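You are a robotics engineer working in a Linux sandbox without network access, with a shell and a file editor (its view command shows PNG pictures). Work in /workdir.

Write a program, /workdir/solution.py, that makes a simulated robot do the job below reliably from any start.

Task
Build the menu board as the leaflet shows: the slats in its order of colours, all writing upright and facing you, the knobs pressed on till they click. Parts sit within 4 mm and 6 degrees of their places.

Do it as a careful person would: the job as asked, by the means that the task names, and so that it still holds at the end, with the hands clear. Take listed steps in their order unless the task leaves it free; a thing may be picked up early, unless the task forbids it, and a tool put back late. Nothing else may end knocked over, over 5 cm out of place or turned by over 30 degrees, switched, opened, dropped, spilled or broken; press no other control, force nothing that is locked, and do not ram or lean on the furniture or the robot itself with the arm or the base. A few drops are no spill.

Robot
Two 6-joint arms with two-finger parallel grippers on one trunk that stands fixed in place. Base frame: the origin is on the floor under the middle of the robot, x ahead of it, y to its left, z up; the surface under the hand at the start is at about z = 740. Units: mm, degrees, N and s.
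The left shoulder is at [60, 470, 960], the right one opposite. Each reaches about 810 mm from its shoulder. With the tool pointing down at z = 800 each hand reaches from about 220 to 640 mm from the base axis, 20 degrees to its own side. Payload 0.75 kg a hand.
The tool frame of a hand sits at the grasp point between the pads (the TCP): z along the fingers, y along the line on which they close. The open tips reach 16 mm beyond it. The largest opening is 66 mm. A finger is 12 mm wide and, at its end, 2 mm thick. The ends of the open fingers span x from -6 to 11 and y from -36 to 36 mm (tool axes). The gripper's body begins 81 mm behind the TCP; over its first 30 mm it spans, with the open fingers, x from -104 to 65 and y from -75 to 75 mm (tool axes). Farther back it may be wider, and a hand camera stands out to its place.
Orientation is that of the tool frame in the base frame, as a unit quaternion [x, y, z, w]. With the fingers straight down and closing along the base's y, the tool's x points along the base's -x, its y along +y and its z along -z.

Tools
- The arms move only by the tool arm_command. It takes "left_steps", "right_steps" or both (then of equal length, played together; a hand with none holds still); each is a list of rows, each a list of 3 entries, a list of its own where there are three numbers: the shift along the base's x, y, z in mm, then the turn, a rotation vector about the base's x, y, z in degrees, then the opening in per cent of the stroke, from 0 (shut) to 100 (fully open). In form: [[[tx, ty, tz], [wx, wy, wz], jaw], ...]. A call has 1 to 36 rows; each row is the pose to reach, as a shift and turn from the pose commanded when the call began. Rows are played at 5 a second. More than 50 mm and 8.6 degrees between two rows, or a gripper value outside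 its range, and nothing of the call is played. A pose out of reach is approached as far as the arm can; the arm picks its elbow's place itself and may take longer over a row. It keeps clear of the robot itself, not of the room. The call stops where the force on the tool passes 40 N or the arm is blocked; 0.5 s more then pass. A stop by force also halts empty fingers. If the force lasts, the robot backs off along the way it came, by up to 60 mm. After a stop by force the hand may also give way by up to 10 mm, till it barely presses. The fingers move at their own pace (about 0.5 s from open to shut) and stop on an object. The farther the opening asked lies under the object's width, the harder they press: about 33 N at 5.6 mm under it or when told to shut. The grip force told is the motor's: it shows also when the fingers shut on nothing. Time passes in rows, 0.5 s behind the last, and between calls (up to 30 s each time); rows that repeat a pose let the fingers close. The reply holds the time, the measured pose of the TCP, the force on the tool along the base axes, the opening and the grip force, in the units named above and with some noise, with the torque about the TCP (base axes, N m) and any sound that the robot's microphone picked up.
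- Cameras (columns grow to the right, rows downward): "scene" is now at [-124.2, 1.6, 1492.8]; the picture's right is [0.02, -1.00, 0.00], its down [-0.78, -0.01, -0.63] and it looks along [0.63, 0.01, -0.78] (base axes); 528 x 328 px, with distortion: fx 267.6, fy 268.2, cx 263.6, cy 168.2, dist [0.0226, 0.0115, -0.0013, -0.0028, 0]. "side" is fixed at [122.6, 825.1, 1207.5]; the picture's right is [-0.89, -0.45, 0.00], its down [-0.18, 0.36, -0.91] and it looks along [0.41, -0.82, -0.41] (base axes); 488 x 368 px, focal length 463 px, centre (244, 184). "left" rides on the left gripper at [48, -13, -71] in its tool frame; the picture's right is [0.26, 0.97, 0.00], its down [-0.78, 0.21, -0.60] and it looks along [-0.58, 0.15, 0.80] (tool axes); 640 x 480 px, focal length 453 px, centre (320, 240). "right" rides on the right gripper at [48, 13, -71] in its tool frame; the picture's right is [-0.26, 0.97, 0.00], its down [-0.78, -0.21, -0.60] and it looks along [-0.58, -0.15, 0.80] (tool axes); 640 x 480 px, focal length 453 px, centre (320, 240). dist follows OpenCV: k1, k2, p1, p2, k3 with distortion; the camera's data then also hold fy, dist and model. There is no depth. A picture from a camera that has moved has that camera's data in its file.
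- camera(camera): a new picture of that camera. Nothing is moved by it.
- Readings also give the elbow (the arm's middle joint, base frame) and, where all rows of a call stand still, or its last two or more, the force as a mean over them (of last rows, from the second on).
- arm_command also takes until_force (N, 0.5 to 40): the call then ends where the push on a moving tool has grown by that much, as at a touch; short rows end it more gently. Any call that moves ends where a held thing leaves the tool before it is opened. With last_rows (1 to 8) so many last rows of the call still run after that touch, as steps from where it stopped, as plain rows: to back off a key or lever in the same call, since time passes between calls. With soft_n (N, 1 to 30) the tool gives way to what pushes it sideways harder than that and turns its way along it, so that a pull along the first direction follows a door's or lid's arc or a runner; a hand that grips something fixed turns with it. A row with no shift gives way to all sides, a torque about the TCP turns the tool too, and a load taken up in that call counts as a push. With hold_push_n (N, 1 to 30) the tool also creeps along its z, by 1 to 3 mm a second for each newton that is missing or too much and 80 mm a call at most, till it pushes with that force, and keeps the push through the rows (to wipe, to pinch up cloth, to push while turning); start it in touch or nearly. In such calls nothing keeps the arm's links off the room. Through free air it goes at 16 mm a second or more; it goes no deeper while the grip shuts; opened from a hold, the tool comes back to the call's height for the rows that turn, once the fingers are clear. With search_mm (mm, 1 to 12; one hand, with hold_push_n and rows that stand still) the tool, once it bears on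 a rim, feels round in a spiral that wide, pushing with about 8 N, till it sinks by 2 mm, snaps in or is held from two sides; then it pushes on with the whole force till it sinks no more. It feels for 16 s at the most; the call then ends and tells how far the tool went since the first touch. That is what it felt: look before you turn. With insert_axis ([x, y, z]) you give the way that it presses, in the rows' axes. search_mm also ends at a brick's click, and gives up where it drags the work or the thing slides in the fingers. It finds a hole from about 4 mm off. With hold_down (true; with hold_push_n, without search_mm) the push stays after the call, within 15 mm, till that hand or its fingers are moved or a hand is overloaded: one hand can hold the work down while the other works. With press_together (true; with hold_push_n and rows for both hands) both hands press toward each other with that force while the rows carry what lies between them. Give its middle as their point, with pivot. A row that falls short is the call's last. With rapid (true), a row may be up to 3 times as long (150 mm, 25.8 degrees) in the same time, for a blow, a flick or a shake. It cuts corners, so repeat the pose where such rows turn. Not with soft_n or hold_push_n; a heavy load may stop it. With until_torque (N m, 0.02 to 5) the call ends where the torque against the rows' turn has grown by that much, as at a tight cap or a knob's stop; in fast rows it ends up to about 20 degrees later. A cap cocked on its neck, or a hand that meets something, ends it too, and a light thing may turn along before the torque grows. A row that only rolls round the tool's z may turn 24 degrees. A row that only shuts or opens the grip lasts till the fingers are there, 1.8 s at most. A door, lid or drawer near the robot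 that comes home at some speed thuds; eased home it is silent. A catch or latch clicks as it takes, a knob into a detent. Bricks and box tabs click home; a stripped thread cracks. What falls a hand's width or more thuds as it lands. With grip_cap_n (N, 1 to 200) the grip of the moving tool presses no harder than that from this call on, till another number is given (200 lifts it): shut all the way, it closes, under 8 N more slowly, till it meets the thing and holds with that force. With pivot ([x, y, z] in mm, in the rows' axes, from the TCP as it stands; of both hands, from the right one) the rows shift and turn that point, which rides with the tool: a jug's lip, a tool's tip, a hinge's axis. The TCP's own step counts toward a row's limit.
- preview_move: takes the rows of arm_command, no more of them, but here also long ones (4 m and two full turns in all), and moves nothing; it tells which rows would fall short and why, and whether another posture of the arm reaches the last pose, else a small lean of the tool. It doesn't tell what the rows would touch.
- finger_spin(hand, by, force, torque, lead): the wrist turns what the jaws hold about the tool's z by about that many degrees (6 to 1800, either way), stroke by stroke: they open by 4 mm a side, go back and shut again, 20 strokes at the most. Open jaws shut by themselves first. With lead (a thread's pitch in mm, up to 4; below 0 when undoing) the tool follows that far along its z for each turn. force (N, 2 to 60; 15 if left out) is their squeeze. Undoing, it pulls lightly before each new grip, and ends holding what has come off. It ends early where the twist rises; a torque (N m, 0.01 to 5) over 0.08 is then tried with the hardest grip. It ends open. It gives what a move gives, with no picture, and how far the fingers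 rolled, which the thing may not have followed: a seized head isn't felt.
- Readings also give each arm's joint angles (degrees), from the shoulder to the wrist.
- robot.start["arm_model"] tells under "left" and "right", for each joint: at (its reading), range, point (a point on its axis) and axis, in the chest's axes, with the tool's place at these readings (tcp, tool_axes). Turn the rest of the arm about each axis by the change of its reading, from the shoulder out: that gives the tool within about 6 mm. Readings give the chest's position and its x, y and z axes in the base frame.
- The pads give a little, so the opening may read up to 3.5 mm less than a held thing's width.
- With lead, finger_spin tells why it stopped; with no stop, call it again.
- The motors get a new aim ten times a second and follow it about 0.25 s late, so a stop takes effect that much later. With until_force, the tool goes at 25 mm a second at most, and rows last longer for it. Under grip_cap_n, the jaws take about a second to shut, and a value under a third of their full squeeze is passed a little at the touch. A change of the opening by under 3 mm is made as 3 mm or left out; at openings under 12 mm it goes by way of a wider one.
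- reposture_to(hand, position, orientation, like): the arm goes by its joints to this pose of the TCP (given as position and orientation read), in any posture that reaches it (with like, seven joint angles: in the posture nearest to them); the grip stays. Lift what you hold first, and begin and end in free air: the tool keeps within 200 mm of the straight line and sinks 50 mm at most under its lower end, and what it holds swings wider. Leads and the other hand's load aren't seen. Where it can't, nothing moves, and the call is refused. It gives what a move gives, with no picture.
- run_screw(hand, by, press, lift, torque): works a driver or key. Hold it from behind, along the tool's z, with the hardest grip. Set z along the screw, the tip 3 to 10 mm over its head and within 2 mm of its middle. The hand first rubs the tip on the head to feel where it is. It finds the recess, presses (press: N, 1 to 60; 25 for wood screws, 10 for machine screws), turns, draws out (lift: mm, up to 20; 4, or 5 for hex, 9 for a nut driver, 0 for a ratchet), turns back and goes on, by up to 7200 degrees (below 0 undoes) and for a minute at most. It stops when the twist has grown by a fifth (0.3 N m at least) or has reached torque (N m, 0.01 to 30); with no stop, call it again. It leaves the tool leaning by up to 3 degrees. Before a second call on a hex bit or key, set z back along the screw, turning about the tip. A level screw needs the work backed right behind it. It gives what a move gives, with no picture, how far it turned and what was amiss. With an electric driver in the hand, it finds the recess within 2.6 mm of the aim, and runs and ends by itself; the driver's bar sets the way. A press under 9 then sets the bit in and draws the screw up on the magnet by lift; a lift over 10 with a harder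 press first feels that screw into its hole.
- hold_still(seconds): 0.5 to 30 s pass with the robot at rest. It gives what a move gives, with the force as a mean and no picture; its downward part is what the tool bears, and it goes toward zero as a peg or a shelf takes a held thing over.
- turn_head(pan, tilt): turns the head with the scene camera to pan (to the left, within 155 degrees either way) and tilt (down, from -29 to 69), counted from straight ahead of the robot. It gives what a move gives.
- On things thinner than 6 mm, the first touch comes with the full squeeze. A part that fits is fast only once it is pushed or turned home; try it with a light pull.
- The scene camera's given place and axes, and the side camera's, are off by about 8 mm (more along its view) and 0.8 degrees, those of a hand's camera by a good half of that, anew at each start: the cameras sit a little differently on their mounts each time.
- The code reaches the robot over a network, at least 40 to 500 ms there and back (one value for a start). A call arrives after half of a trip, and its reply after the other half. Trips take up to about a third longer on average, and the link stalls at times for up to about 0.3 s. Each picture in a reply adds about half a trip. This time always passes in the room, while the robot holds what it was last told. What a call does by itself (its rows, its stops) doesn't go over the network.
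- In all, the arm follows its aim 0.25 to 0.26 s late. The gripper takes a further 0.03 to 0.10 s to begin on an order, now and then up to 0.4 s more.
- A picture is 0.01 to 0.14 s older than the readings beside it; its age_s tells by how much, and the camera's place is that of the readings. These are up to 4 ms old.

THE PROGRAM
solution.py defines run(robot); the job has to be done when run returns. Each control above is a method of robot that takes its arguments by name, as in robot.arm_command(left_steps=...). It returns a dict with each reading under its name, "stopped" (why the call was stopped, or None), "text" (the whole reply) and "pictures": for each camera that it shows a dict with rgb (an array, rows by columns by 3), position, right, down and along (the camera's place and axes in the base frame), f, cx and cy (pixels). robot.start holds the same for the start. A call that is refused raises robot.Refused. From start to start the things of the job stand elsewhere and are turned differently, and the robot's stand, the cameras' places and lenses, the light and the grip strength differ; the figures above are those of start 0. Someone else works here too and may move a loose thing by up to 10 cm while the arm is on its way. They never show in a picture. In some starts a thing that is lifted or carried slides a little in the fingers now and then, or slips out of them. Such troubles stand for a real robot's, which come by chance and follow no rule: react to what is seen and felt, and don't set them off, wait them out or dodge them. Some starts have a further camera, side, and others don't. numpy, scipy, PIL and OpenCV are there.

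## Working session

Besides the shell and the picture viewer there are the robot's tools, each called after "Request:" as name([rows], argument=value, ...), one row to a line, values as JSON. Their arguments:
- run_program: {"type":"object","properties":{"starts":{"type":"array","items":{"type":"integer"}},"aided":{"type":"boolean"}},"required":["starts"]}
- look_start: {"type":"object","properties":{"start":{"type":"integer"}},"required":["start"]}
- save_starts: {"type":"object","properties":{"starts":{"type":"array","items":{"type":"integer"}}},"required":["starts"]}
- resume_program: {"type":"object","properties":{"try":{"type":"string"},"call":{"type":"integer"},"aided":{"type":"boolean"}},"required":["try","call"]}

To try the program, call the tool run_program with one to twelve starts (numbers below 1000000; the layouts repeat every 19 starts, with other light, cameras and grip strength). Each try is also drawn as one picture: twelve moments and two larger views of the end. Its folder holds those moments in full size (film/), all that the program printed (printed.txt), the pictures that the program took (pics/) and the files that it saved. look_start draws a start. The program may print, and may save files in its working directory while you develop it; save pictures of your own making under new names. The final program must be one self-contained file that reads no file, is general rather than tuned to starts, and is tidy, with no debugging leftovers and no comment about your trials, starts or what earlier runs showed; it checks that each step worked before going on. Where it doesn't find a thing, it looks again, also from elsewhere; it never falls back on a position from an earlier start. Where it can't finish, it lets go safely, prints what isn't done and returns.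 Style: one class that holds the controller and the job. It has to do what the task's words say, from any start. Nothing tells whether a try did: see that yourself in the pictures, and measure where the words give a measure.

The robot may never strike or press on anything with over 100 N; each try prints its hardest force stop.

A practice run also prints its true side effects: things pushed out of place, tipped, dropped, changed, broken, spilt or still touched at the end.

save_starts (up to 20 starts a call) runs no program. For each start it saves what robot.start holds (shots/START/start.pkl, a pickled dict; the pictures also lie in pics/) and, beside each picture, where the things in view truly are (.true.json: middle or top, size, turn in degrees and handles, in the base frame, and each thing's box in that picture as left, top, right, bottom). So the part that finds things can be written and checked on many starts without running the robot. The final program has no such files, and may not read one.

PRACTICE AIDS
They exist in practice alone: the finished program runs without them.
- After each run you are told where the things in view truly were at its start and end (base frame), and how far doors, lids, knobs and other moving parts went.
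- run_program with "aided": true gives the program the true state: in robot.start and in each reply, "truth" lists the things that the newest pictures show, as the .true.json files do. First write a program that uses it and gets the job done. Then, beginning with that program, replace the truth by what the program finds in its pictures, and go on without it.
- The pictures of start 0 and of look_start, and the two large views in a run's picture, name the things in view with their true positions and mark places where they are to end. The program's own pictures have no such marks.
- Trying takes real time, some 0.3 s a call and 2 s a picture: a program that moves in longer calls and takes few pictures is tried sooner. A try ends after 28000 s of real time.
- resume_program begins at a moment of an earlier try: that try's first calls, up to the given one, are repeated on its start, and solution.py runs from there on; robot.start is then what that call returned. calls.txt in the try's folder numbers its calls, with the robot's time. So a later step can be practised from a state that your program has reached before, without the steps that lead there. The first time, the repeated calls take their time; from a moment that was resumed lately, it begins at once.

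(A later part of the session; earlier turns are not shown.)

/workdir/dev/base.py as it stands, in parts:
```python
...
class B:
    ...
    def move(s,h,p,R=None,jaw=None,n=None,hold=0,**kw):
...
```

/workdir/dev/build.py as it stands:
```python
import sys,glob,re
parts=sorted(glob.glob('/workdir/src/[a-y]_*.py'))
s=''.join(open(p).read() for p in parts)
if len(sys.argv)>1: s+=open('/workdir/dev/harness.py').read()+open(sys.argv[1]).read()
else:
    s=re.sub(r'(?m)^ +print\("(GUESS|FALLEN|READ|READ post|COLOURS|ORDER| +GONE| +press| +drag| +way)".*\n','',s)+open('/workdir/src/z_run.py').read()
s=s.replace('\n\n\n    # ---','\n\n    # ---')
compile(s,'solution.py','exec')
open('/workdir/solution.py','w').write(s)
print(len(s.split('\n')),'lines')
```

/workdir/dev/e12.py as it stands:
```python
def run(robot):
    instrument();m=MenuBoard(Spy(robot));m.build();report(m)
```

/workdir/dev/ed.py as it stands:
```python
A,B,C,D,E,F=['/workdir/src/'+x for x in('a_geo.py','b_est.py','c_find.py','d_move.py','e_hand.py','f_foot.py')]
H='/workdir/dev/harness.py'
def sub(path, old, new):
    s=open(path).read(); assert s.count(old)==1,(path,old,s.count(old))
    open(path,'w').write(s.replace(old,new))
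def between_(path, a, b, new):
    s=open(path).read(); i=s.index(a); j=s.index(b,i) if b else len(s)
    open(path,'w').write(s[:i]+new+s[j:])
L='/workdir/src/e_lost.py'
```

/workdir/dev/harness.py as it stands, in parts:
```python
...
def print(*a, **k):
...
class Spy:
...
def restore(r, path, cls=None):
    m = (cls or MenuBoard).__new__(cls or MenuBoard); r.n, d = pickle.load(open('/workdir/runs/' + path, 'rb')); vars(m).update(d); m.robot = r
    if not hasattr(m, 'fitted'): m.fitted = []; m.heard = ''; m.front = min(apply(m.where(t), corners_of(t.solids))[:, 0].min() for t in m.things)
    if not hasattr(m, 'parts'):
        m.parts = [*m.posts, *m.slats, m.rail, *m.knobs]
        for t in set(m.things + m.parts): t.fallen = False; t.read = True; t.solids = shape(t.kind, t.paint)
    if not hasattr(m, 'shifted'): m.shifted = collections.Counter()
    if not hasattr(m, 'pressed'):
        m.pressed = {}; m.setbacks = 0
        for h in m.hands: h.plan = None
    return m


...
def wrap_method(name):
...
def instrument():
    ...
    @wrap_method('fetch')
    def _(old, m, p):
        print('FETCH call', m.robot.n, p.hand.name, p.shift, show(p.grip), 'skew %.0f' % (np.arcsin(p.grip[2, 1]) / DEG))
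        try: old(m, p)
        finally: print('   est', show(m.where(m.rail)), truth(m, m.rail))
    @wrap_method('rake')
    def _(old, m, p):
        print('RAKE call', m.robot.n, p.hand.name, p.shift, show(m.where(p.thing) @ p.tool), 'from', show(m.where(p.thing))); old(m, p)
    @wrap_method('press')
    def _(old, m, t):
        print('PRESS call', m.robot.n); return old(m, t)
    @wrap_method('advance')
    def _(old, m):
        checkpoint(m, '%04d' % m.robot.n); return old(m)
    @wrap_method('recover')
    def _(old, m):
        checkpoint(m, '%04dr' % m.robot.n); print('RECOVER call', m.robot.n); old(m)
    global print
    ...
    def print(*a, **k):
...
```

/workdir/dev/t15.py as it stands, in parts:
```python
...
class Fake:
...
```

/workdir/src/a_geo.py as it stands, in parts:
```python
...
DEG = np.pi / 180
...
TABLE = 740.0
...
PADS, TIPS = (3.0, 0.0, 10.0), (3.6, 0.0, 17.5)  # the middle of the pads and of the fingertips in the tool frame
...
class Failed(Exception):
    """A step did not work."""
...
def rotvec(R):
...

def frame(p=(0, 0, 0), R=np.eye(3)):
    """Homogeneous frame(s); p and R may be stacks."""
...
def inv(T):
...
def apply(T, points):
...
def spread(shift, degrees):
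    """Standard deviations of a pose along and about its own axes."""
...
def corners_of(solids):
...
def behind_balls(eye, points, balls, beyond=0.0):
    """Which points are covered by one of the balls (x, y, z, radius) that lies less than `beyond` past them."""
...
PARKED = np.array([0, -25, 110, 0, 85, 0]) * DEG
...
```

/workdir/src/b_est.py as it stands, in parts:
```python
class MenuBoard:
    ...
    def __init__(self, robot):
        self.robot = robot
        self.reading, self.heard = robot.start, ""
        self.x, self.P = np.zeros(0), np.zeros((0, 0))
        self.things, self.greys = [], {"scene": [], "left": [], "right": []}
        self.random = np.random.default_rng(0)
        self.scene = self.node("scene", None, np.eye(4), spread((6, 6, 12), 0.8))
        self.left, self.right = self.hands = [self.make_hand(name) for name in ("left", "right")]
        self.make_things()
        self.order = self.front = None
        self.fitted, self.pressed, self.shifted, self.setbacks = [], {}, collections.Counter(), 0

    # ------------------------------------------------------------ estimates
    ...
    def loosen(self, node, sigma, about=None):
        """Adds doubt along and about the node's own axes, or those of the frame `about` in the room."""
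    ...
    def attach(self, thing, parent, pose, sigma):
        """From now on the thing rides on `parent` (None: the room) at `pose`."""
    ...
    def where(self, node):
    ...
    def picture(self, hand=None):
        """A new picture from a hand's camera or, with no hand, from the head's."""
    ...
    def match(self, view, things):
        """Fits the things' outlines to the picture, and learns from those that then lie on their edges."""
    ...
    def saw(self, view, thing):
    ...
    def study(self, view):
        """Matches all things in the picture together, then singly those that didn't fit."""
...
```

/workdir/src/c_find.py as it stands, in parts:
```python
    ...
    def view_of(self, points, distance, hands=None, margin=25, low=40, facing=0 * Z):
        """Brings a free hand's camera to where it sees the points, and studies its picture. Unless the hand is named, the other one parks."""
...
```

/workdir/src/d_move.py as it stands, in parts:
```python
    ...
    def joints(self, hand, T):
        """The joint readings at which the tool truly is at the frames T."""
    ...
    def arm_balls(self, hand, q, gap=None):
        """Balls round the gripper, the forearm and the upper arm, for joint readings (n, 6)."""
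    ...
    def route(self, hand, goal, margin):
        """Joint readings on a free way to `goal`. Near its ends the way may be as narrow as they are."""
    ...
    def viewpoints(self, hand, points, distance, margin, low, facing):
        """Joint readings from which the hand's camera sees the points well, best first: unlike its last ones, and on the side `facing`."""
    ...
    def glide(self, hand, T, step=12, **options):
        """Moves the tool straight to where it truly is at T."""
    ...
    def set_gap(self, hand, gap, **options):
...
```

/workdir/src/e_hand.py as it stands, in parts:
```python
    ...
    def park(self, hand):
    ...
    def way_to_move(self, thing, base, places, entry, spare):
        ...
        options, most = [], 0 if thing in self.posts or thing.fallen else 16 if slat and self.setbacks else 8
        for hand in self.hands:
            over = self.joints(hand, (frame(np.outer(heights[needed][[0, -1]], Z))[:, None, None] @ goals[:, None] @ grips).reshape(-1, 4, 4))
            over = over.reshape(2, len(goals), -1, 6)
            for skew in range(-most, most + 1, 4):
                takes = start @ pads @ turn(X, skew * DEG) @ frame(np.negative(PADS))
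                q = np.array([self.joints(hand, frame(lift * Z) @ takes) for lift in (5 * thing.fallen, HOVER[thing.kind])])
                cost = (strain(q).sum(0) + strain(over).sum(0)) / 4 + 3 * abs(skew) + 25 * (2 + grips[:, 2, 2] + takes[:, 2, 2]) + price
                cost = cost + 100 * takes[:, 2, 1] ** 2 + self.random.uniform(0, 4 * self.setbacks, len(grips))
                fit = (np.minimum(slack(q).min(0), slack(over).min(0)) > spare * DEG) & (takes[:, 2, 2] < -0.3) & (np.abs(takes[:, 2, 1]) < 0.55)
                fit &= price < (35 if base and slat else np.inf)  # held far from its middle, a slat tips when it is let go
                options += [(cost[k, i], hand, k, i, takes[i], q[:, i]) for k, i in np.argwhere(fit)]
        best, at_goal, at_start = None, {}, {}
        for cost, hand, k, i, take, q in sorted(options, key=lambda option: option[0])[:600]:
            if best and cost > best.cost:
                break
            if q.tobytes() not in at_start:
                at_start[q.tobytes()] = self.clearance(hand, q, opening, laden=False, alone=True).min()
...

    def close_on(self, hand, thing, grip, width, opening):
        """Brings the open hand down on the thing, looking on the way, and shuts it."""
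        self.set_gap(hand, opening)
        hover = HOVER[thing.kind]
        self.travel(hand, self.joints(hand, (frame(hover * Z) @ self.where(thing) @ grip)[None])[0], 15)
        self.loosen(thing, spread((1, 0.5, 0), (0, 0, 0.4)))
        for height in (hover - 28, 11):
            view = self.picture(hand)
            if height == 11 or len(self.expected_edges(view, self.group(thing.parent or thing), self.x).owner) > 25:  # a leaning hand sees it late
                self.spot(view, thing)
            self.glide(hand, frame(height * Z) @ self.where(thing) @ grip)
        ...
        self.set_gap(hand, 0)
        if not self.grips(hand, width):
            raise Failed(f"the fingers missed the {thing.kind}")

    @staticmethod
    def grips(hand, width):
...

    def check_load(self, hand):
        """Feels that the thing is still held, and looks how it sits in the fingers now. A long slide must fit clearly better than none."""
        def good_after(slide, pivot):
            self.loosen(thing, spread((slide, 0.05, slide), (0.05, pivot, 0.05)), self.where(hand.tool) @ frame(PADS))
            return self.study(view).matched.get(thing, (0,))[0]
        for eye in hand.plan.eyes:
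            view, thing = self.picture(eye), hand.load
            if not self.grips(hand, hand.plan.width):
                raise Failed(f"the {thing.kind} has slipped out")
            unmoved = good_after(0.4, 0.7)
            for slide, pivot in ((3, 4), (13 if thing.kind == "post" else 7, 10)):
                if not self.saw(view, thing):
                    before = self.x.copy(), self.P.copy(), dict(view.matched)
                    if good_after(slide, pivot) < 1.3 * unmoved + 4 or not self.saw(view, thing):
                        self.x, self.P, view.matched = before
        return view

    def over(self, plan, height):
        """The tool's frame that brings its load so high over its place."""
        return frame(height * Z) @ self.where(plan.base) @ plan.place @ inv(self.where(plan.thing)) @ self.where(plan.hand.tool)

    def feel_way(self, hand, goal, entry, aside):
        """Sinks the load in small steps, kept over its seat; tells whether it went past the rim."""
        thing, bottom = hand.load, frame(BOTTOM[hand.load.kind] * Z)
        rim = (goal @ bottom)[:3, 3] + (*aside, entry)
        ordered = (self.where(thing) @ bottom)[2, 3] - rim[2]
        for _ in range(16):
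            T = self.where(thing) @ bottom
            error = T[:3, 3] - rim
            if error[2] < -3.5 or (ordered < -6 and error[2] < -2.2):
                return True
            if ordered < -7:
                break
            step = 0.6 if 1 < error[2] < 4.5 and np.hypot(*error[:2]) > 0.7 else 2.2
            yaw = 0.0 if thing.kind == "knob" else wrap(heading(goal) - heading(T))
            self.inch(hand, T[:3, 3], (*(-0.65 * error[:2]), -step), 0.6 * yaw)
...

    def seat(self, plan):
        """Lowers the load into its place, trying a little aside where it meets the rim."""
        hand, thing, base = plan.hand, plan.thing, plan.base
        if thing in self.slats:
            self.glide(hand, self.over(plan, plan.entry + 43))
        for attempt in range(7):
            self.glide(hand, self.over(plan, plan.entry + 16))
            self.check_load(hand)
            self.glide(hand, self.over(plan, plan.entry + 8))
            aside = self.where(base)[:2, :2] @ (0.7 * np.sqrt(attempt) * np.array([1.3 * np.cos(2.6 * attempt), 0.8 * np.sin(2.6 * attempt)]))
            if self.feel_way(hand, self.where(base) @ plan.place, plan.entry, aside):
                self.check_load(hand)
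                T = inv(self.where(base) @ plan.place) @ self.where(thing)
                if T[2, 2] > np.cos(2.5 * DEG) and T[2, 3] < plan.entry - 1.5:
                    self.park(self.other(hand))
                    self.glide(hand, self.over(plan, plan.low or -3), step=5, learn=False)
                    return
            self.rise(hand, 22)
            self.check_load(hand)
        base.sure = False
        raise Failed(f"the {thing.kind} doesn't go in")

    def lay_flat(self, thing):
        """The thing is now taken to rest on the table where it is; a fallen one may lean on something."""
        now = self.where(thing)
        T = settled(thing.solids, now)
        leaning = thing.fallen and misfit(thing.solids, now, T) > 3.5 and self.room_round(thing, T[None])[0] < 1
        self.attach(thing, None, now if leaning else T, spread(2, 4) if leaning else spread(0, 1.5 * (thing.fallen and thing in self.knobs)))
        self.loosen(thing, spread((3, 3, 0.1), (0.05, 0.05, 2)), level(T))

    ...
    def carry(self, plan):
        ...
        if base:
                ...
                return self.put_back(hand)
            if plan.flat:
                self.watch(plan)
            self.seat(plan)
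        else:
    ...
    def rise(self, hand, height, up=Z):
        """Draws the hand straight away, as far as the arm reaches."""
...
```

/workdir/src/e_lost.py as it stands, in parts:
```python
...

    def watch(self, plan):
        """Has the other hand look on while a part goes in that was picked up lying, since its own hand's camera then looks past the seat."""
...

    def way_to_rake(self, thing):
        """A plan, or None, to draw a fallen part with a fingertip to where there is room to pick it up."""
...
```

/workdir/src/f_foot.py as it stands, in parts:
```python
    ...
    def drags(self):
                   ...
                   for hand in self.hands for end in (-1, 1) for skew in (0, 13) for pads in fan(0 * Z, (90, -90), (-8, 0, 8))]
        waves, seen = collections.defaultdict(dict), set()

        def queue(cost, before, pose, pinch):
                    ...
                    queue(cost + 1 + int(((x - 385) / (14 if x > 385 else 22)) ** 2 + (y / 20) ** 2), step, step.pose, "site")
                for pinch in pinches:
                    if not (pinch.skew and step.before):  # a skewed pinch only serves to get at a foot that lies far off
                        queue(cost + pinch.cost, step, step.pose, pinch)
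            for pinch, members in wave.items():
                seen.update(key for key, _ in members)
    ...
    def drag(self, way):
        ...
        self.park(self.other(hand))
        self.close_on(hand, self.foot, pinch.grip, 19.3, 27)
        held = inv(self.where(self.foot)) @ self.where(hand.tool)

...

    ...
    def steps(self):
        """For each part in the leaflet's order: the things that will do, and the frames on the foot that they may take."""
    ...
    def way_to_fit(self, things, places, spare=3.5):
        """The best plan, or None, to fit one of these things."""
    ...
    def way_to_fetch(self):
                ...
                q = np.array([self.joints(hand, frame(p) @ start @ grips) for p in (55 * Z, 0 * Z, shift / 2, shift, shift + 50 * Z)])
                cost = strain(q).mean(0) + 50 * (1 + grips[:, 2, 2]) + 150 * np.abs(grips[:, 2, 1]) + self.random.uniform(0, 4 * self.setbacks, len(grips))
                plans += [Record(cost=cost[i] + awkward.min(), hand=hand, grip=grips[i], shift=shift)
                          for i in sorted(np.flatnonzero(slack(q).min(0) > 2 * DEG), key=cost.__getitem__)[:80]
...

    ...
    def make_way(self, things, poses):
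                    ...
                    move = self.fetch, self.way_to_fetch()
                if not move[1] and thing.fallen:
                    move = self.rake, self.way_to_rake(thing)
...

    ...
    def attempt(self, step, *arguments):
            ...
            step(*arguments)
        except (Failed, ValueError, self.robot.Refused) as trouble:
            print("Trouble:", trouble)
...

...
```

```bash
cd /workdir; cp -r src /tmp/src_v2b; cat > /tmp/p.py <<'EOF'
exec(open('/workdir/dev/ed.py').read())
between_(E, '    def check_load(self, hand):', '    def over(self', '''    def check_load(self, hand):
        """Feels that the thing is still held, and looks how it sits in the fingers now. A long slide must fit clearly better than none.
        Gives the view of the hand that looks on, if there is one, else the hand's own."""
        def good_after(slide, pivot):
            self.loosen_load(hand, slide, pivot)
            return self.study(view).matched.get(thing, (0,))[0]
        thing, views = hand.load, []
        for eye in hand.plan.eyes:
            view = self.picture(eye)
            views.append(view)
            if not self.grips(hand, hand.plan.width):
                raise Failed(f"the {thing.kind} has slipped out")
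            unmoved = good_after(0.4, 0.7)
            for slide, pivot in ((3, 4), (13 if thing.kind == "post" else 7, 10)):
                if not self.saw(view, thing):
                    before = self.x.copy(), self.P.copy(), dict(view.matched)
                    if good_after(slide, pivot) < (1.3 if eye is hand else 1.05) * unmoved + 4 or not self.saw(view, thing):
                        self.x, self.P, view.matched = before
        return views[0]

    def loosen_load(self, hand, slide, pivot):
        """Allows that the load has slid and turned between the pads."""
        self.loosen(hand.load, spread((slide, 0.05, slide), (0.05, pivot, 0.05)), self.where(hand.tool) @ frame(PADS))

    def watch(self, plan):
        """Has the other hand look on from the front, as a hand's own camera doesn't see all of a part and its seat."""
        other, points = self.other(plan.hand), apply(self.where(plan.thing), corners_of(plan.thing.solids))
        self.loosen_load(plan.hand, 2, 1)
        for _ in range(2):
            view = self.view_of(np.vstack([points, points[::2] - 25 * Z]), 180, [other], low=20, facing=-self.where(plan.base)[:3, 1])
            if view.hand and self.saw(view, plan.thing):
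                return plan.eyes.insert(0, other)
        self.park(other)

''')
between_(E, '    def seat(self, plan):', '    def lay_flat(', '''    def seat(self, plan):
        """Lowers the load into its place, trying a little aside where it meets the rim."""
        hand, thing, base = plan.hand, plan.thing, plan.base
        long = thing.kind in ("dish", "rail") and base is self.foot  # with one end on a post, such a part just turns in the fingers
        if thing in self.slats:
            self.glide(hand, self.over(plan, plan.entry + 43))
        for attempt in range(7):
            self.glide(hand, self.over(plan, plan.entry + 16))
            if len(plan.eyes) == 1 and (long or plan.flat or attempt or self.setbacks):
                self.watch(plan)
            self.check_load(hand)
            self.glide(hand, self.over(plan, plan.entry + 8))
            aside = self.where(base)[:2, :2] @ (0.7 * np.sqrt(attempt) * np.array([1.3 * np.cos(2.6 * attempt), 0.8 * np.sin(2.6 * attempt)]))
            if self.feel_way(hand, self.where(base) @ plan.place, plan.entry, aside):
                if long:
                    self.glide(hand, self.over(plan, plan.entry - 10), step=3, learn=False)
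                view = self.check_load(hand)
                T = inv(self.where(base) @ plan.place) @ self.where(thing)
                doubtful = long and view.hand is not hand and not self.saw(view, thing)
                if T[2, 2] > np.cos(2.5 * DEG) and T[2, 3] < plan.entry - 1.5 and not doubtful:
                    self.park(self.other(hand))
                    self.glide(hand, self.over(plan, plan.low or -3), step=5, learn=False)
                    return
            self.rise(hand, 32 if long else 22)
            self.check_load(hand)
        base.sure = False
        raise Failed(f"the {thing.kind} doesn't go in")

''')
sub(E, '''            if plan.flat:
                self.watch(plan)
''', '')
between_(L, '    def watch(self, plan):', '    def way_to_rake', '')
# grudges
sub(E, '''    def close_on(self, hand, thing, grip, width, opening):
        """Brings the open hand down on the thing, looking on the way, and shuts it."""
        self.set_gap(hand, opening)
''', '''    def grudge(self, hand, thing, grips):
        """How often the hand has failed to take the thing in about each of these ways."""
        return sum((np.abs(grips - grip) < (0.15, 0.15, 0.15, 15)).all((-1, -2)) for grip in self.tried[hand, thing])

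    def close_on(self, hand, thing, grip, width, opening):
        """Brings the open hand down on the thing, looking on the way, and shuts it."""
        self.tried[hand, thing].append(grip)
        self.set_gap(hand, opening)
''')
sub(E, '''            raise Failed(f"the fingers missed the {thing.kind}")
''', '''            raise Failed(f"the fingers missed the {thing.kind}")
        self.tried[hand, thing].pop()
''')
sub(E, '''cost = cost + 100 * takes[:, 2, 1] ** 2 + self.random.uniform(0, 4 * self.setbacks, len(grips))
''', '''cost += 100 * takes[:, 2, 1] ** 2 + 8 * self.grudge(hand, thing, inv(start) @ takes) ** 2 + self.random.uniform(0, 4 * self.setbacks, len(grips))
''')
sub(B, '''        self.fitted, self.pressed, self.shifted, self.setbacks = [], {}, collections.Counter(), 0
''', '''        self.fitted, self.pressed, self.setbacks = [], {}, 0
        self.shifted, self.tried = collections.Counter(), collections.defaultdict(list)
''')
sub(F, '''        waves, seen = collections.defaultdict(dict), set()
''', '''        for pinch in pinches:
            pinch.cost += 3 * int(self.grudge(pinch.hand, self.foot, pinch.grip)) ** 2
        waves, seen = collections.defaultdict(dict), set()
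''')
sub(F, 'self.close_on(hand, self.foot, pinch.grip, 19.3, 27)', 'self.close_on(hand, self.foot, pinch.grip, 19.3 + pinch.skew / 6, 27)')
sub(F, '''150 * np.abs(grips[:, 2, 1]) + self.random.uniform(0, 4 * self.setbacks, len(grips))
''', '''150 * np.abs(grips[:, 2, 1]) + 8 * self.grudge(hand, self.rail, grips) ** 2
''')
sub(F, 'if not move[1] and thing.fallen:', 'if not move[1] and thing.fallen and self.where(thing)[2, 3] < TABLE + 60:')
sub(F, 'except (Failed, ValueError, self.robot.Refused) as trouble:', 'except (Failed, ValueError, LookupError, self.robot.Refused) as trouble:')
sub(H, "    if not hasattr(m, 'shifted')", "    if not hasattr(m, 'tried'): m.tried = collections.defaultdict(list)\n    if not hasattr(m, 'shifted')")
sub(H, "    @wrap_method('press')\n", """    @wrap_method('watch')
    def _(old, m, p):
        n = m.robot.n; a = inv(m.where(p.base)) @ m.where(p.thing); old(m, p); b = inv(m.where(p.base)) @ m.where(p.thing)
        print('   WATCH', n, m.robot.n, p.thing.kind, len(p.eyes), 'moved', (b - a)[:3, 3], rotvec(b[:3, :3] @ a[:3, :3].T) / DEG)
    @wrap_method('close_on')
    def _(old, m, h, t, grip, width, opening):
        try: old(m, h, t, grip, width, opening)
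        finally: print('   CLOSE', m.robot.n, h.name, t.kind, 'gap', h.gap, 'width %.1f' % width, 'tips', apply(inv(m.where(t)) @ m.where(h.tool), [TIPS])[0], 'skew %.0f' % (np.arcsin(grip[2, 1]) / DEG), 'f', m.reading[h.name + '_ft_force'])
    @wrap_method('press')
""")
EOF
python3 /tmp/p.py; python3 dev/build.py dev/e12.py; cat dev/t50.py | head -30; ls runs/044_start69/*.pkl runs/039_start62/*.pkl | head -60; grep -n "^FIT\|^DRAG" runs/044_start69/log.txt
```

```text
2267 lines
exec(open('mock.py').read())
import re
rng=np.random.default_rng(int(sys.argv[1]));kinds=sys.argv[3:]
runs=['036_start%d'%s for s in (51,52,54,55,56,58,59,60)]+['040_start61','040_start64','040_start66']
cases=[]
for run in runs:
    for l in open('/workdir/runs/'+run+'/log.txt'):
        g=re.match(r'FIT (\w+) call (\d+)',l)
        if g and g[1] in kinds and os.path.exists('/workdir/runs/%s/ck_%04d.pkl'%(run,int(g[2])-1)): cases.append('%s/ck_%04d.pkl'%(run,int(g[2])-1))
tot=collections.Counter()
for c in rng.choice(cases,int(sys.argv[2])):
    m=restore(Fake(),c);things,places=m.steps()[len(m.fitted)];p=m.way_to_fit(things,places,1)
    if not p: print('no plan at all',c);continue
    t=p.thing;a=m.where(t)[:3,3];b=(m.where(m.foot)@places[0])[:3,3]
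    for _ in range(200):
        pos=a+rng.uniform(0,1)*(b-a)+rng.normal(0,35,3)
        side=turn(X,rng.choice([-1,1])*np.pi/2)@(turn(Z,rng.integers(4)*np.pi/2) if t.kind in('post','knob') else np.eye(4))
        T=settled(t.solids,frame(pos)@turn(Z,-np.pi/2+rng.normal(0,.7 if t.kind in('dish','price') else 3))@side)
        if pos[0]>m.front and m.room_at(apply(T,thing_balls(t.solids)[:,:3]),[o for o in m.things if o is not t]).min()>0: break
    m.attach(t,None,T,spread(0,0));t.fallen=True;t0=time.time()
    room=m.room_at(apply(T,thing_balls(t.solids)[:,:3]),[o for o in m.things if o is not t]).min()
    p=m.way_to_fit([t],places,1);how='direct'
    if not p:
        mv=m.make_way([t],[footing(m.where(m.foot))]);p=mv and mv[1];how=mv[0].__name__ if p else 'NONE pick=%s'%bool(m.way_to_move(t,None,T[None],0,2))
    tot[t.kind,how]+=1
    print(c[4:],t.kind,len(m.fitted),T[:2,3].round(),'yaw %.0f'%(heading(T)/DEG),'up',T[2,:3].round(),'room %.0f'%room,how,*((p.hand.name,'cost %.0f low %.0f'%(p.cost,p.low),(m.joints(p.hand,(m.where(p.base)@p.place@p.grip)[None])[0]/DEG).round()) if p and how!='rake' else (p.shift,) if p else ()),'%.0fs'%(time.time()-t0),flush=True)
print(sorted(tot.items()))
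runs/044_start69/ck_0000.pkl
runs/044_start69/ck_0057.pkl
runs/044_start69/ck_0080.pkl
runs/044_start69/ck_0112.pkl
runs/044_start69/ck_0135.pkl
runs/044_start69/ck_0158.pkl
runs/044_start69/ck_0206.pkl
runs/044_start69/ck_0208.pkl
runs/044_start69/ck_0241.pkl
runs/044_start69/ck_0243.pkl
runs/044_start69/ck_0292.pkl
runs/044_start69/ck_0294.pkl
runs/044_start69/ck_0329.pkl
runs/044_start69/ck_0334.pkl
runs/044_start69/ck_0370.pkl
runs/044_start69/ck_0372.pkl
runs/044_start69/ck_0405.pkl
runs/044_start69/ck_0407.pkl
runs/044_start69/ck_0442.pkl
runs/044_start69/ck_0444.pkl
runs/044_start69/ck_0460r.pkl
runs/044_start69/ck_0483.pkl
runs/044_start69/ck_0518.pkl
runs/044_start69/ck_0520.pkl
runs/044_start69/ck_0554.pkl
runs/044_start69/ck_0556.pkl
runs/044_start69/ck_0591.pkl
runs/044_start69/ck_0593.pkl
runs/044_start69/ck_0609r.pkl
runs/044_start69/ck_0625.pkl
runs/044_start69/ck_0648.pkl
runs/044_start69/ck_0697.pkl
runs/044_start69/ck_0699.pkl
runs/044_start69/ck_0733.pkl
runs/044_start69/ck_0735.pkl
runs/044_start69/ck_0751r.pkl
runs/044_start69/ck_0767.pkl
runs/044_start69/ck_0813.pkl
runs/044_start69/ck_0815.pkl
runs/044_start69/ck_0830.pkl
runs/044_start69/ck_0863.pkl
runs/044_start69/ck_0865.pkl
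runs/044_start69/ck_0884.pkl
runs/044_start69/ck_0926.pkl
runs/044_start69/ck_0928.pkl
runs/044_start69/ck_end.pkl
20:DRAG foot call 81 t 181
29:DRAG foot call 113 t 246
38:DRAG foot call 136 t 287
43:FIT post call 159 t 325 right cost 13 low 0 grip [ 8.7  0.  31.7] yaw 180.0 tilt 140.0
63:FIT post call 209 t 384 right cost 3 low 0 grip [ 6.2  0.  34.4] yaw 180.0 tilt 160.0
73:FIT post call 244 t 424 right cost 3 low 0 grip [ 6.2  0.  34.4] yaw 180.0 tilt 160.0
93:FIT dish call 295 t 476 left cost 23 low 32 grip [20.3  0.  20.9] yaw 180.0 tilt 165.0
103:FIT price call 335 t 532 right cost 36 low 72 grip [ 3.   0.  20.5] yaw 180.0 tilt 180.0
114:FIT dish call 373 t 587 left cost 8 low 13 grip [ 2.1  0.  20.7] yaw 180.0 tilt 175.0
124:FIT price call 408 t 636 right cost 20 low 40 grip [ 3.   0.  20.5] yaw 180.0 tilt 180.0
135:FIT dish call 445 t 685 left cost 0 low 0 grip [-3.9  0.  20.2] yaw -0.0 tilt 175.0
149:FIT dish call 484 t 767 left cost 4 low 0 grip [-4.7  0.  19.8] yaw -0.0 tilt 170.0
165:FIT price call 521 t 812 right cost 3 low 5 grip [-2.1  0.  20.7] yaw -0.0 tilt 175.0
175:FIT dish call 557 t 861 left cost 1 low 0 grip [-3.9  0.  20.2] yaw -0.0 tilt 175.0
189:FIT price call 594 t 911 right cost 0 low 0 grip [ 3.   0.  20.5] yaw 180.0 tilt 180.0
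204:FIT price call 652 t 1008 right cost 35 low 15 grip [ -4.5 -14.6   0. ] yaw -9.0 tilt 90.0
217:FIT rail call 700 t 1075 left cost 8 low 0 grip [ 1.2  0.  12.4] yaw 180.0 tilt 170.0
228:FIT knob call 736 t 1121 right cost 14 low 0 grip [-4.1  0.  12.6] yaw 180.0 tilt 140.0
239:FIT knob call 768 t 1176 right cost 18 low 0 grip [ 2.1  3.6 12.6] yaw 60.0 tilt 140.0
269:FIT knob call 831 t 1262 right cost 6 low 0 grip [-0.3 -1.2 13.4] yaw 75.0 tilt 170.0
295:FIT knob call 885 t 1340 right cost 35 low 0 grip [ 0.   9.3 -1.7] yaw 90.0 tilt 80.0ls: cannot access 'runs/039_start62/*.pkl': No such file or directory
```

```bash
cd /workdir/dev; cat mock.py; cat > t55.py <<'EOF'
exec(open('mock.py').read())
import re
rng=np.random.default_rng(int(sys.argv[1]));kinds=sys.argv[3:]
runs=['036_start%d'%s for s in (51,52,54,55,56,58,59,60)]+['040_start61','040_start64','040_start66','044_start69','044_start70']
cases=[]
for run in runs:
    for l in open('/workdir/runs/'+run+'/log.txt'):
        g=re.match(r'FIT (\w+) call (\d+)',l)
        if g and g[1] in kinds and os.path.exists('/workdir/runs/%s/ck_%04d.pkl'%(run,int(g[2])-1)): cases.append('%s/ck_%04d.pkl'%(run,int(g[2])-1))
for c in rng.choice(cases,int(sys.argv[2]),replace=False):
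    m=restore(Fake(),c);things,places=m.steps()[len(m.fitted)];p=m.way_to_fit(things,places,1)
    if not p: print('no plan at all',c);continue
    t,h=p.thing,p.hand;o=m.other(h);o.q=PARKED.copy()
    h.q=m.joints(h,(frame((p.entry+16)*Z)@m.where(m.foot)@p.place@p.grip)[None])[0];h.gap=p.width
    m.attach(t,h.tool,inv(p.grip),spread(0,0));h.load=t;h.plan=p
    pts=apply(m.where(t),corners_of(t.solids));pts=np.vstack([pts,pts[::2]-25*Z]);t0=time.time()
    got=None
    for k in (1,1.4,1.9):
        for q in m.viewpoints(o,pts,180*k,25,20,-m.where(m.foot)[:3,1])[:2]:
            try: path=m.route(o,q,25)
            except Failed: print('  no route');continue
            got=q;break
        if got is not None: break
    if got is None: print(c,t.kind,'NONE');continue
    o.q=got;C=m.where(o.camera);loc=apply(inv(C),pts)
    inpic=(np.abs(loc[:,:2])<loc[:,2:]*(0.7,0.53)).all(-1)
    hid=behind_balls(C[:3,3],pts,m.arm_balls(h,h.q[None])[0],0)
    down=m.joints(h,frame(np.outer([0,-26,-60],Z))@m.where(h.tool))
    th=m.arm_balls(o,o.q[None])[0];b=m.arm_balls(h,down)
    gaps=[(cdist(x[:,:3],th[:,:3])-th[:,3]-x[:,3:]).min() for x in b]
    print(c[4:],t.kind,len(m.fitted),h.name,'k',k,'cam',(C[:3,3]-m.where(t)[:3,3]).round(),'look',C[:3,2].round(2),'inpic',inpic.sum(),'hid',hid.sum(),'gaps',np.round(gaps),'path',len(path),'%.1fs'%(time.time()-t0),flush=True)
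EOF
python3 t55.py 0 30 dish rail
```

```text
exec(open('/workdir/dev/t15.py').read())
def load(s): return restore(Fake(),'%s_start%d/ck_survey.pkl'%('025' if s<10 else '026',s))
K=0.36
def px(p): return (int((560-p[1])*K*16),int((880-p[0])*K*16))
def poly(im,T,solids,col,fill=False):
    c=apply(T,corners_of(solids));h=cv2.convexHull(np.array([px(p) for p in c]))
    cv2.fillPoly(im,[h],col,cv2.LINE_AA,4) if fill else cv2.polylines(im,[h],True,col,1,cv2.LINE_AA,4)
def draw(m,title=''):
    im=np.full((int(720*K),int(1160*K),3),245,np.uint8)
    for h in m.hands: cv2.circle(im,px(h.shoulder[:3,3]),int(590*K*16),(200,200,200),1,cv2.LINE_AA,4)
    for t in m.things:
        col={'foot':(60,140,200),'rail':(0,160,0),'knob':(0,0,0),'leaflet':(220,200,200),'post':(0,0,200),'dish':(200,0,0),'price':(200,0,0)}.get(t.kind,(160,160,160))
        poly(im,m.where(t),t.solids,col,True)
        if t.kind in('foot','rail'): cv2.circle(im,px(apply(m.where(t),[(45,0,0)])[0]),32,(255,255,255),-1,cv2.LINE_AA,4)
    cv2.putText(im,title,(4,14),0,.45,(0,0,0));cv2.rectangle(im,(0,0),im.shape[1::-1],(0,0,0))
    return im
def save(ims,name,cols=4):
    ims=ims+[np.zeros_like(ims[0])]*(-len(ims)%cols);cv2.imwrite(name,np.vstack([np.hstack(ims[i:i+cols]) for i in range(0,len(ims),cols)]))
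start66/ck_0412.pkl dish 7 left k 1 cam [-178.  -33.   97.] look [ 0.72  0.12 -0.68] inpic 12 hid 0 gaps [51. 32. 20.] path 71 1.0s
start60/ck_0444.pkl dish 9 left k 1 cam [-155.   -2.   62.] look [ 0.8  -0.01 -0.61] inpic 12 hid 0 gaps [52. 33.  6.] path 77 4.5s
start59/ck_0591.pkl rail 11 left k 1 cam [-228.  -13.   86.] look [ 0.82  0.05 -0.57] inpic 12 hid 0 gaps [69. 58. 55.] path 80 1.8s
start60/ck_0227.pkl dish 3 left k 1 cam [-150. -153.  102.] look [ 0.72  0.46 -0.52] inpic 12 hid 0 gaps [74. 63. 51.] path 48 0.2s
start70/ck_0619.pkl dish 9 left k 1 cam [-195. -102.   45.] look [ 0.9   0.27 -0.35] inpic 10 hid 0 gaps [80. 64. 51.] path 65 0.4s
start54/ck_0401.pkl dish 7 left k 1 cam [-199.  -40.  111.] look [ 0.93  0.08 -0.37] inpic 12 hid 0 gaps [49. 44. 51.] path 60 1.1s
start66/ck_0261.pkl dish 3 left k 1 cam [-131. -152.   56.] look [ 0.74  0.56 -0.37] inpic 12 hid 0 gaps [65. 56. 47.] path 52 0.2s
start58/ck_0272.pkl dish 3 left k 1 cam [-160. -128.   73.] look [ 0.82  0.4  -0.4 ] inpic 12 hid 0 gaps [55. 48. 43.] path 56 0.3s
start61/ck_0642.pkl rail 11 right k 1 cam [-197.   81.  121.] look [ 0.89 -0.25 -0.38] inpic 12 hid 0 gaps [67. 68. 79.] path 46 0.2s
start70/ck_0361.pkl dish 3 left k 1 cam [-154. -167.   58.] look [ 0.76  0.54 -0.34] inpic 12 hid 0 gaps [91. 82. 81.] path 54 0.2s
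start61/ck_0346.pkl dish 3 left k 1 cam [-116. -174.   62.] look [ 0.63  0.64 -0.43] inpic 12 hid 0 gaps [79. 71. 47.] path 51 0.2s
start54/ck_0331.pkl dish 5 left k 1 cam [-170. -160.   72.] look [ 0.8   0.48 -0.36] inpic 12 hid 0 gaps [99. 90. 83.] path 57 0.2s
start66/ck_0483.pkl dish 9 left k 1 cam [-198.  -66.  113.] look [ 0.91  0.16 -0.39] inpic 12 hid 0 gaps [51. 46. 51.] path 52 0.4s
start51/ck_0221.pkl dish 3 left k 1 cam [-123. -131.   74.] look [ 0.72  0.49 -0.49] inpic 11 hid 0 gaps [64. 53. 53.] path 56 0.2s
start64/ck_0509.pkl dish 9 left k 1 cam [-211.  -30.  112.] look [ 0.94  0.03 -0.35] inpic 12 hid 0 gaps [50. 47. 56.] path 61 0.7s
start58/ck_0570.pkl rail 11 left k 1 cam [-174. -120.  123.] look [ 0.82  0.42 -0.39] inpic 12 hid 0 gaps [68. 70. 63.] path 36 0.2s
start51/ck_0369.pkl dish 7 left k 1 cam [-183.  -81.  101.] look [ 0.67  0.35 -0.65] inpic 12 hid 0 gaps [64. 54. 53.] path 69 1.2s
start69/ck_0294.pkl dish 3 left k 1 cam [-116. -154.   69.] look [ 0.67  0.58 -0.46] inpic 12 hid 0 gaps [60. 54. 35.] path 47 0.2s
start70/ck_0728.pkl rail 11 left k 1 cam [-229.  -57.   66.] look [ 0.83  0.25 -0.49] inpic 12 hid 0 gaps [88. 77. 72.] path 66 0.2s
start55/ck_0356.pkl dish 5 left k 1 cam [-200.  -70.  118.] look [ 0.89  0.29 -0.35] inpic 12 hid 0 gaps [48. 44. 55.] path 66 1.5s
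start52/ck_0411.pkl dish 9 left k 1 cam [-182. -136.   69.] look [ 0.85  0.39 -0.35] inpic 12 hid 0 gaps [93. 85. 81.] path 55 0.2s
start59/ck_0371.pkl dish 5 left k 1 cam [-206.    1.   89.] look [ 0.79 -0.05 -0.61] inpic 12 hid 0 gaps [58. 43. 37.] path 80 5.4s
start51/ck_0441.pkl dish 9 left k 1 cam [-218.  -41.   98.] look [ 0.77  0.19 -0.62] inpic 12 hid 0 gaps [79. 71. 71.] path 74 0.9s
start56/ck_0686.pkl rail 11 left k 1 cam [-224.   42.   71.] look [ 0.85 -0.11 -0.52] inpic 12 hid 0 gaps [74. 60. 54.] path 84 3.2s
start59/ck_0296.pkl dish 3 left k 1 cam [-192. -125.   83.] look [ 0.85  0.32 -0.41] inpic 12 hid 0 gaps [75. 65. 65.] path 66 0.4s
start59/ck_0445.pkl dish 7 left k 1 cam [-206.  -25.  115.] look [ 0.72  0.09 -0.69] inpic 12 hid 0 gaps [54. 43. 44.] path 78 1.6s
start69/ck_0699.pkl rail 11 left k 1 cam [-208.  -38.   74.] look [ 0.92 -0.03 -0.4 ] inpic 6 hid 0 gaps [51. 43. 48.] path 62 0.4s
start56/ck_0396.pkl dish 3 left k 1 cam [-219.    8.   46.] look [ 0.9  -0.18 -0.39] inpic 10 hid 0 gaps [72. 56. 43.] path 73 0.7s
start51/ck_0295.pkl dish 5 left k 1 cam [-169.  -50.   85.] look [ 0.72  0.27 -0.65] inpic 12 hid 0 gaps [54. 36. 27.] path 76 2.4s
start66/ck_0557.pkl rail 11 left k 1 cam [-234.    4.   67.] look [ 0.86 -0.07 -0.5 ] inpic 12 hid 0 gaps [81. 68. 61.] path 71 0.6s
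```

```bash
cd /workdir/dev; sed -i 's/180\*k,25,20,-m.where(m.foot)\[:3,1\]/200*k,MG,20,-FW*m.where(m.foot)[:3,1]/; s/m.route(o,q,25)/m.route(o,q,MG)/; s/^rng=/FW=float(os.environ["FW"]);MG=float(os.environ["MG"]);rng=/' t55.py; (FW=0.4 MG=30 python3 t55.py 0 22 dish rail > /tmp/a.txt &  FW=0.6 MG=40 python3 t55.py 0 22 dish rail > /tmp/b.txt; wait); cat /tmp/a.txt; echo; cat /tmp/b.txt
```

```text
start54/ck_0473.pkl dish 9 left k 1 cam [-116. -191.  136.] look [ 0.5   0.56 -0.66] inpic 12 hid 0 gaps [61. 53. 55.] path 44 0.2s
start52/ck_0483.pkl rail 11 right k 1 cam [-229.  -21.   80.] look [ 0.83  0.07 -0.55] inpic 12 hid 0 gaps [79. 72. 72.] path 73 1.3s
start70/ck_0546.pkl dish 7 left k 1 cam [-128. -202.   83.] look [ 0.58  0.65 -0.49] inpic 12 hid 0 gaps [85. 69. 56.] path 50 0.2s
start60/ck_0227.pkl dish 3 left k 1 cam [-166. -170.  115.] look [ 0.72  0.46 -0.52] inpic 12 hid 0 gaps [89. 78. 72.] path 48 0.2s
start51/ck_0369.pkl dish 7 left k 1 cam [-204.  -90.  114.] look [ 0.67  0.35 -0.65] inpic 12 hid 0 gaps [79. 74. 77.] path 65 0.3s
start51/ck_0441.pkl dish 9 left k 1 cam [-242.  -46.  111.] look [ 0.77  0.19 -0.62] inpic 12 hid 0 gaps [98. 94. 97.] path 74 0.9s
start69/ck_0699.pkl rail 11 left k 1 cam [-214.  -42.  142.] look [ 0.9   0.14 -0.41] inpic 12 hid 0 gaps [62. 66. 82.] path 52 0.2s
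start66/ck_0557.pkl rail 11 left k 1 cam [-178. -168.  105.] look [ 0.52  0.62 -0.58] inpic 12 hid 0 gaps [100.  96.  90.] path 61 0.2s
start55/ck_0278.pkl dish 3 left k 1 cam [-181. -174.   70.] look [ 0.73  0.51 -0.45] inpic 12 hid 0 gaps [110. 100.  85.] path 65 0.2s
start70/ck_0473.pkl dish 5 left k 1 cam [-161. -167.  116.] look [ 0.7   0.46 -0.55] inpic 12 hid 0 gaps [92. 91. 99.] path 52 0.2s
start59/ck_0591.pkl rail 11 left k 1 cam [-226.  -66.  133.] look [ 0.92  0.16 -0.37] inpic 12 hid 0 gaps [61. 64. 78.] path 56 0.4s
start58/ck_0570.pkl rail 11 left k 1 cam [-193. -133.  138.] look [ 0.82  0.42 -0.39] inpic 12 hid 0 gaps [92. 90. 86.] path 36 0.2s
start56/ck_0686.pkl rail 11 left k 1 cam [-249.   47.   81.] look [ 0.85 -0.11 -0.52] inpic 12 hid 0 gaps [90. 82. 79.] path 86 3.2s
start66/ck_0412.pkl dish 7 left k 1 cam [-176.  -80.   99.] look [ 0.66  0.35 -0.66] inpic 12 hid 0 gaps [58. 42. 35.] path 68 1.1s
start60/ck_0302.pkl dish 5 left k 1 cam [-181.   10.  125.] look [ 0.66 -0.01 -0.75] inpic 12 hid 0 gaps [41. 30. 35.] path 82 1.8s
start69/ck_0444.pkl dish 7 left k 1 cam [-153. -120.   95.] look [ 0.81  0.48 -0.34] inpic 12 hid 0 gaps [60. 54. 54.] path 41 0.2s
start55/ck_0501.pkl dish 9 left k 1 cam [-190.    7.  149.] look [ 0.62  0.01 -0.79] inpic 12 hid 0 gaps [44. 41. 52.] path 88 2.2s
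start61/ck_0642.pkl rail 11 right k 1 cam [-206.   91.  131.] look [ 0.88 -0.26 -0.39] inpic 12 hid 0 gaps [79. 82. 95.] path 46 0.2s
start70/ck_0361.pkl dish 3 left k 1 cam [-171. -186.   66.] look [ 0.76  0.54 -0.34] inpic 12 hid 0 gaps [110. 104. 105.] path 54 0.2s
start51/ck_0221.pkl dish 3 left k 1 cam [ -98. -185.   86.] look [ 0.55  0.66 -0.51] inpic 12 hid 0 gaps [76. 75. 84.] path 45 0.2s
start60/ck_0521.pkl rail 11 left k 1 cam [-193. -133.  138.] look [ 0.82  0.42 -0.39] inpic 12 hid 0 gaps [87. 89. 89.] path 36 0.2s
start69/ck_0483.pkl dish 7 left k 1 cam [-226.  -46.  118.] look [ 0.93  0.05 -0.36] inpic 12 hid 0 gaps [64. 66. 79.] path 54 0.3s

start54/ck_0473.pkl dish 9 left k 1 cam [-221.  -45.  125.] look [ 0.93  0.08 -0.37] inpic 12 hid 0 gaps [68. 68. 77.] path 60 0.7s
start52/ck_0483.pkl rail 11 right k 1 cam [-229.  -21.   80.] look [ 0.83  0.07 -0.55] inpic 12 hid 0 gaps [79. 72. 72.] path 74 1.5s
start70/ck_0546.pkl dish 7 left k 1 cam [-143. -170.   86.] look [ 0.71  0.54 -0.45] inpic 12 hid 0 gaps [74. 62. 52.] path 54 0.5s
start60/ck_0227.pkl dish 3 left k 1 cam [-166. -170.  115.] look [ 0.72  0.46 -0.52] inpic 12 hid 0 gaps [89. 78. 72.] path 48 0.2s
start51/ck_0369.pkl dish 7 left k 1 cam [-204.  -90.  114.] look [ 0.67  0.35 -0.65] inpic 12 hid 0 gaps [79. 74. 77.] path 65 0.3s
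start51/ck_0441.pkl dish 9 left k 1 cam [-242.  -46.  111.] look [ 0.77  0.19 -0.62] inpic 12 hid 0 gaps [98. 94. 97.] path 74 0.9s
start69/ck_0699.pkl rail 11 left k 1 cam [-173. -137.  123.] look [ 0.8   0.44 -0.4 ] inpic 12 hid 0 gaps [73. 75. 74.] path 35 0.2s
start66/ck_0557.pkl rail 11 left k 1 cam [-178. -168.  105.] look [ 0.52  0.62 -0.58] inpic 12 hid 0 gaps [100.  96.  90.] path 61 0.2s
start55/ck_0278.pkl dish 3 left k 1 cam [-232.  -98.   83.] look [ 0.89  0.17 -0.42] inpic 12 hid 0 gaps [87. 82. 85.] path 67 0.2s
start70/ck_0473.pkl dish 5 left k 1 cam [-161. -167.  116.] look [ 0.7   0.46 -0.55] inpic 12 hid 0 gaps [92. 91. 99.] path 52 0.2s
start59/ck_0591.pkl rail 11 left k 1 cam [-226.  -66.  133.] look [ 0.92  0.16 -0.37] inpic 12 hid 0 gaps [61. 64. 78.] path 58 0.4s
start58/ck_0570.pkl rail 11 left k 1 cam [-193. -133.  138.] look [ 0.82  0.42 -0.39] inpic 12 hid 0 gaps [92. 90. 86.] path 36 0.2s
start56/ck_0686.pkl rail 11 left k 1 cam [-249.   47.   81.] look [ 0.85 -0.11 -0.52] inpic 12 hid 0 gaps [90. 82. 79.] path 86 3.2s
start66/ck_0412.pkl dish 7 left k 1 cam [-197.  -37.  109.] look [ 0.72  0.12 -0.68] inpic 12 hid 0 gaps [56. 44. 41.] path 72 0.9s
start60/ck_0302.pkl dish 5 left k 1 cam [-204.  -93.  125.] look [ 0.88  0.28 -0.37] inpic 12 hid 0 gaps [65. 64. 75.] path 47 0.3s
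start69/ck_0444.pkl dish 7 left k 1 cam [-160. -164.  106.] look [ 0.72  0.47 -0.51] inpic 12 hid 0 gaps [98. 95. 98.] path 48 0.2s
start55/ck_0501.pkl dish 9 left k 1 cam [-242.  -46.  111.] look [ 0.77  0.19 -0.62] inpic 12 hid 0 gaps [89. 83. 83.] path 81 2.6s
start61/ck_0642.pkl rail 11 right k 1 cam [-206.   91.  131.] look [ 0.88 -0.26 -0.39] inpic 12 hid 0 gaps [79. 82. 95.] path 46 0.2s
start70/ck_0361.pkl dish 3 left k 1 cam [-171. -186.   66.] look [ 0.76  0.54 -0.34] inpic 12 hid 0 gaps [110. 104. 105.] path 54 0.2s
start51/ck_0221.pkl dish 3 left k 1 cam [-131. -195.   90.] look [ 0.61  0.62 -0.5 ] inpic 12 hid 0 gaps [104. 104. 111.] path 50 0.2s
start60/ck_0521.pkl rail 11 left k 1 cam [-193. -133.  138.] look [ 0.82  0.42 -0.39] inpic 12 hid 0 gaps [87. 89. 89.] path 36 0.2s
start69/ck_0483.pkl dish 7 left k 1 cam [-226.  -46.  118.] look [ 0.93  0.05 -0.36] inpic 12 hid 0 gaps [64. 66. 79.] path 56 0.4s
```

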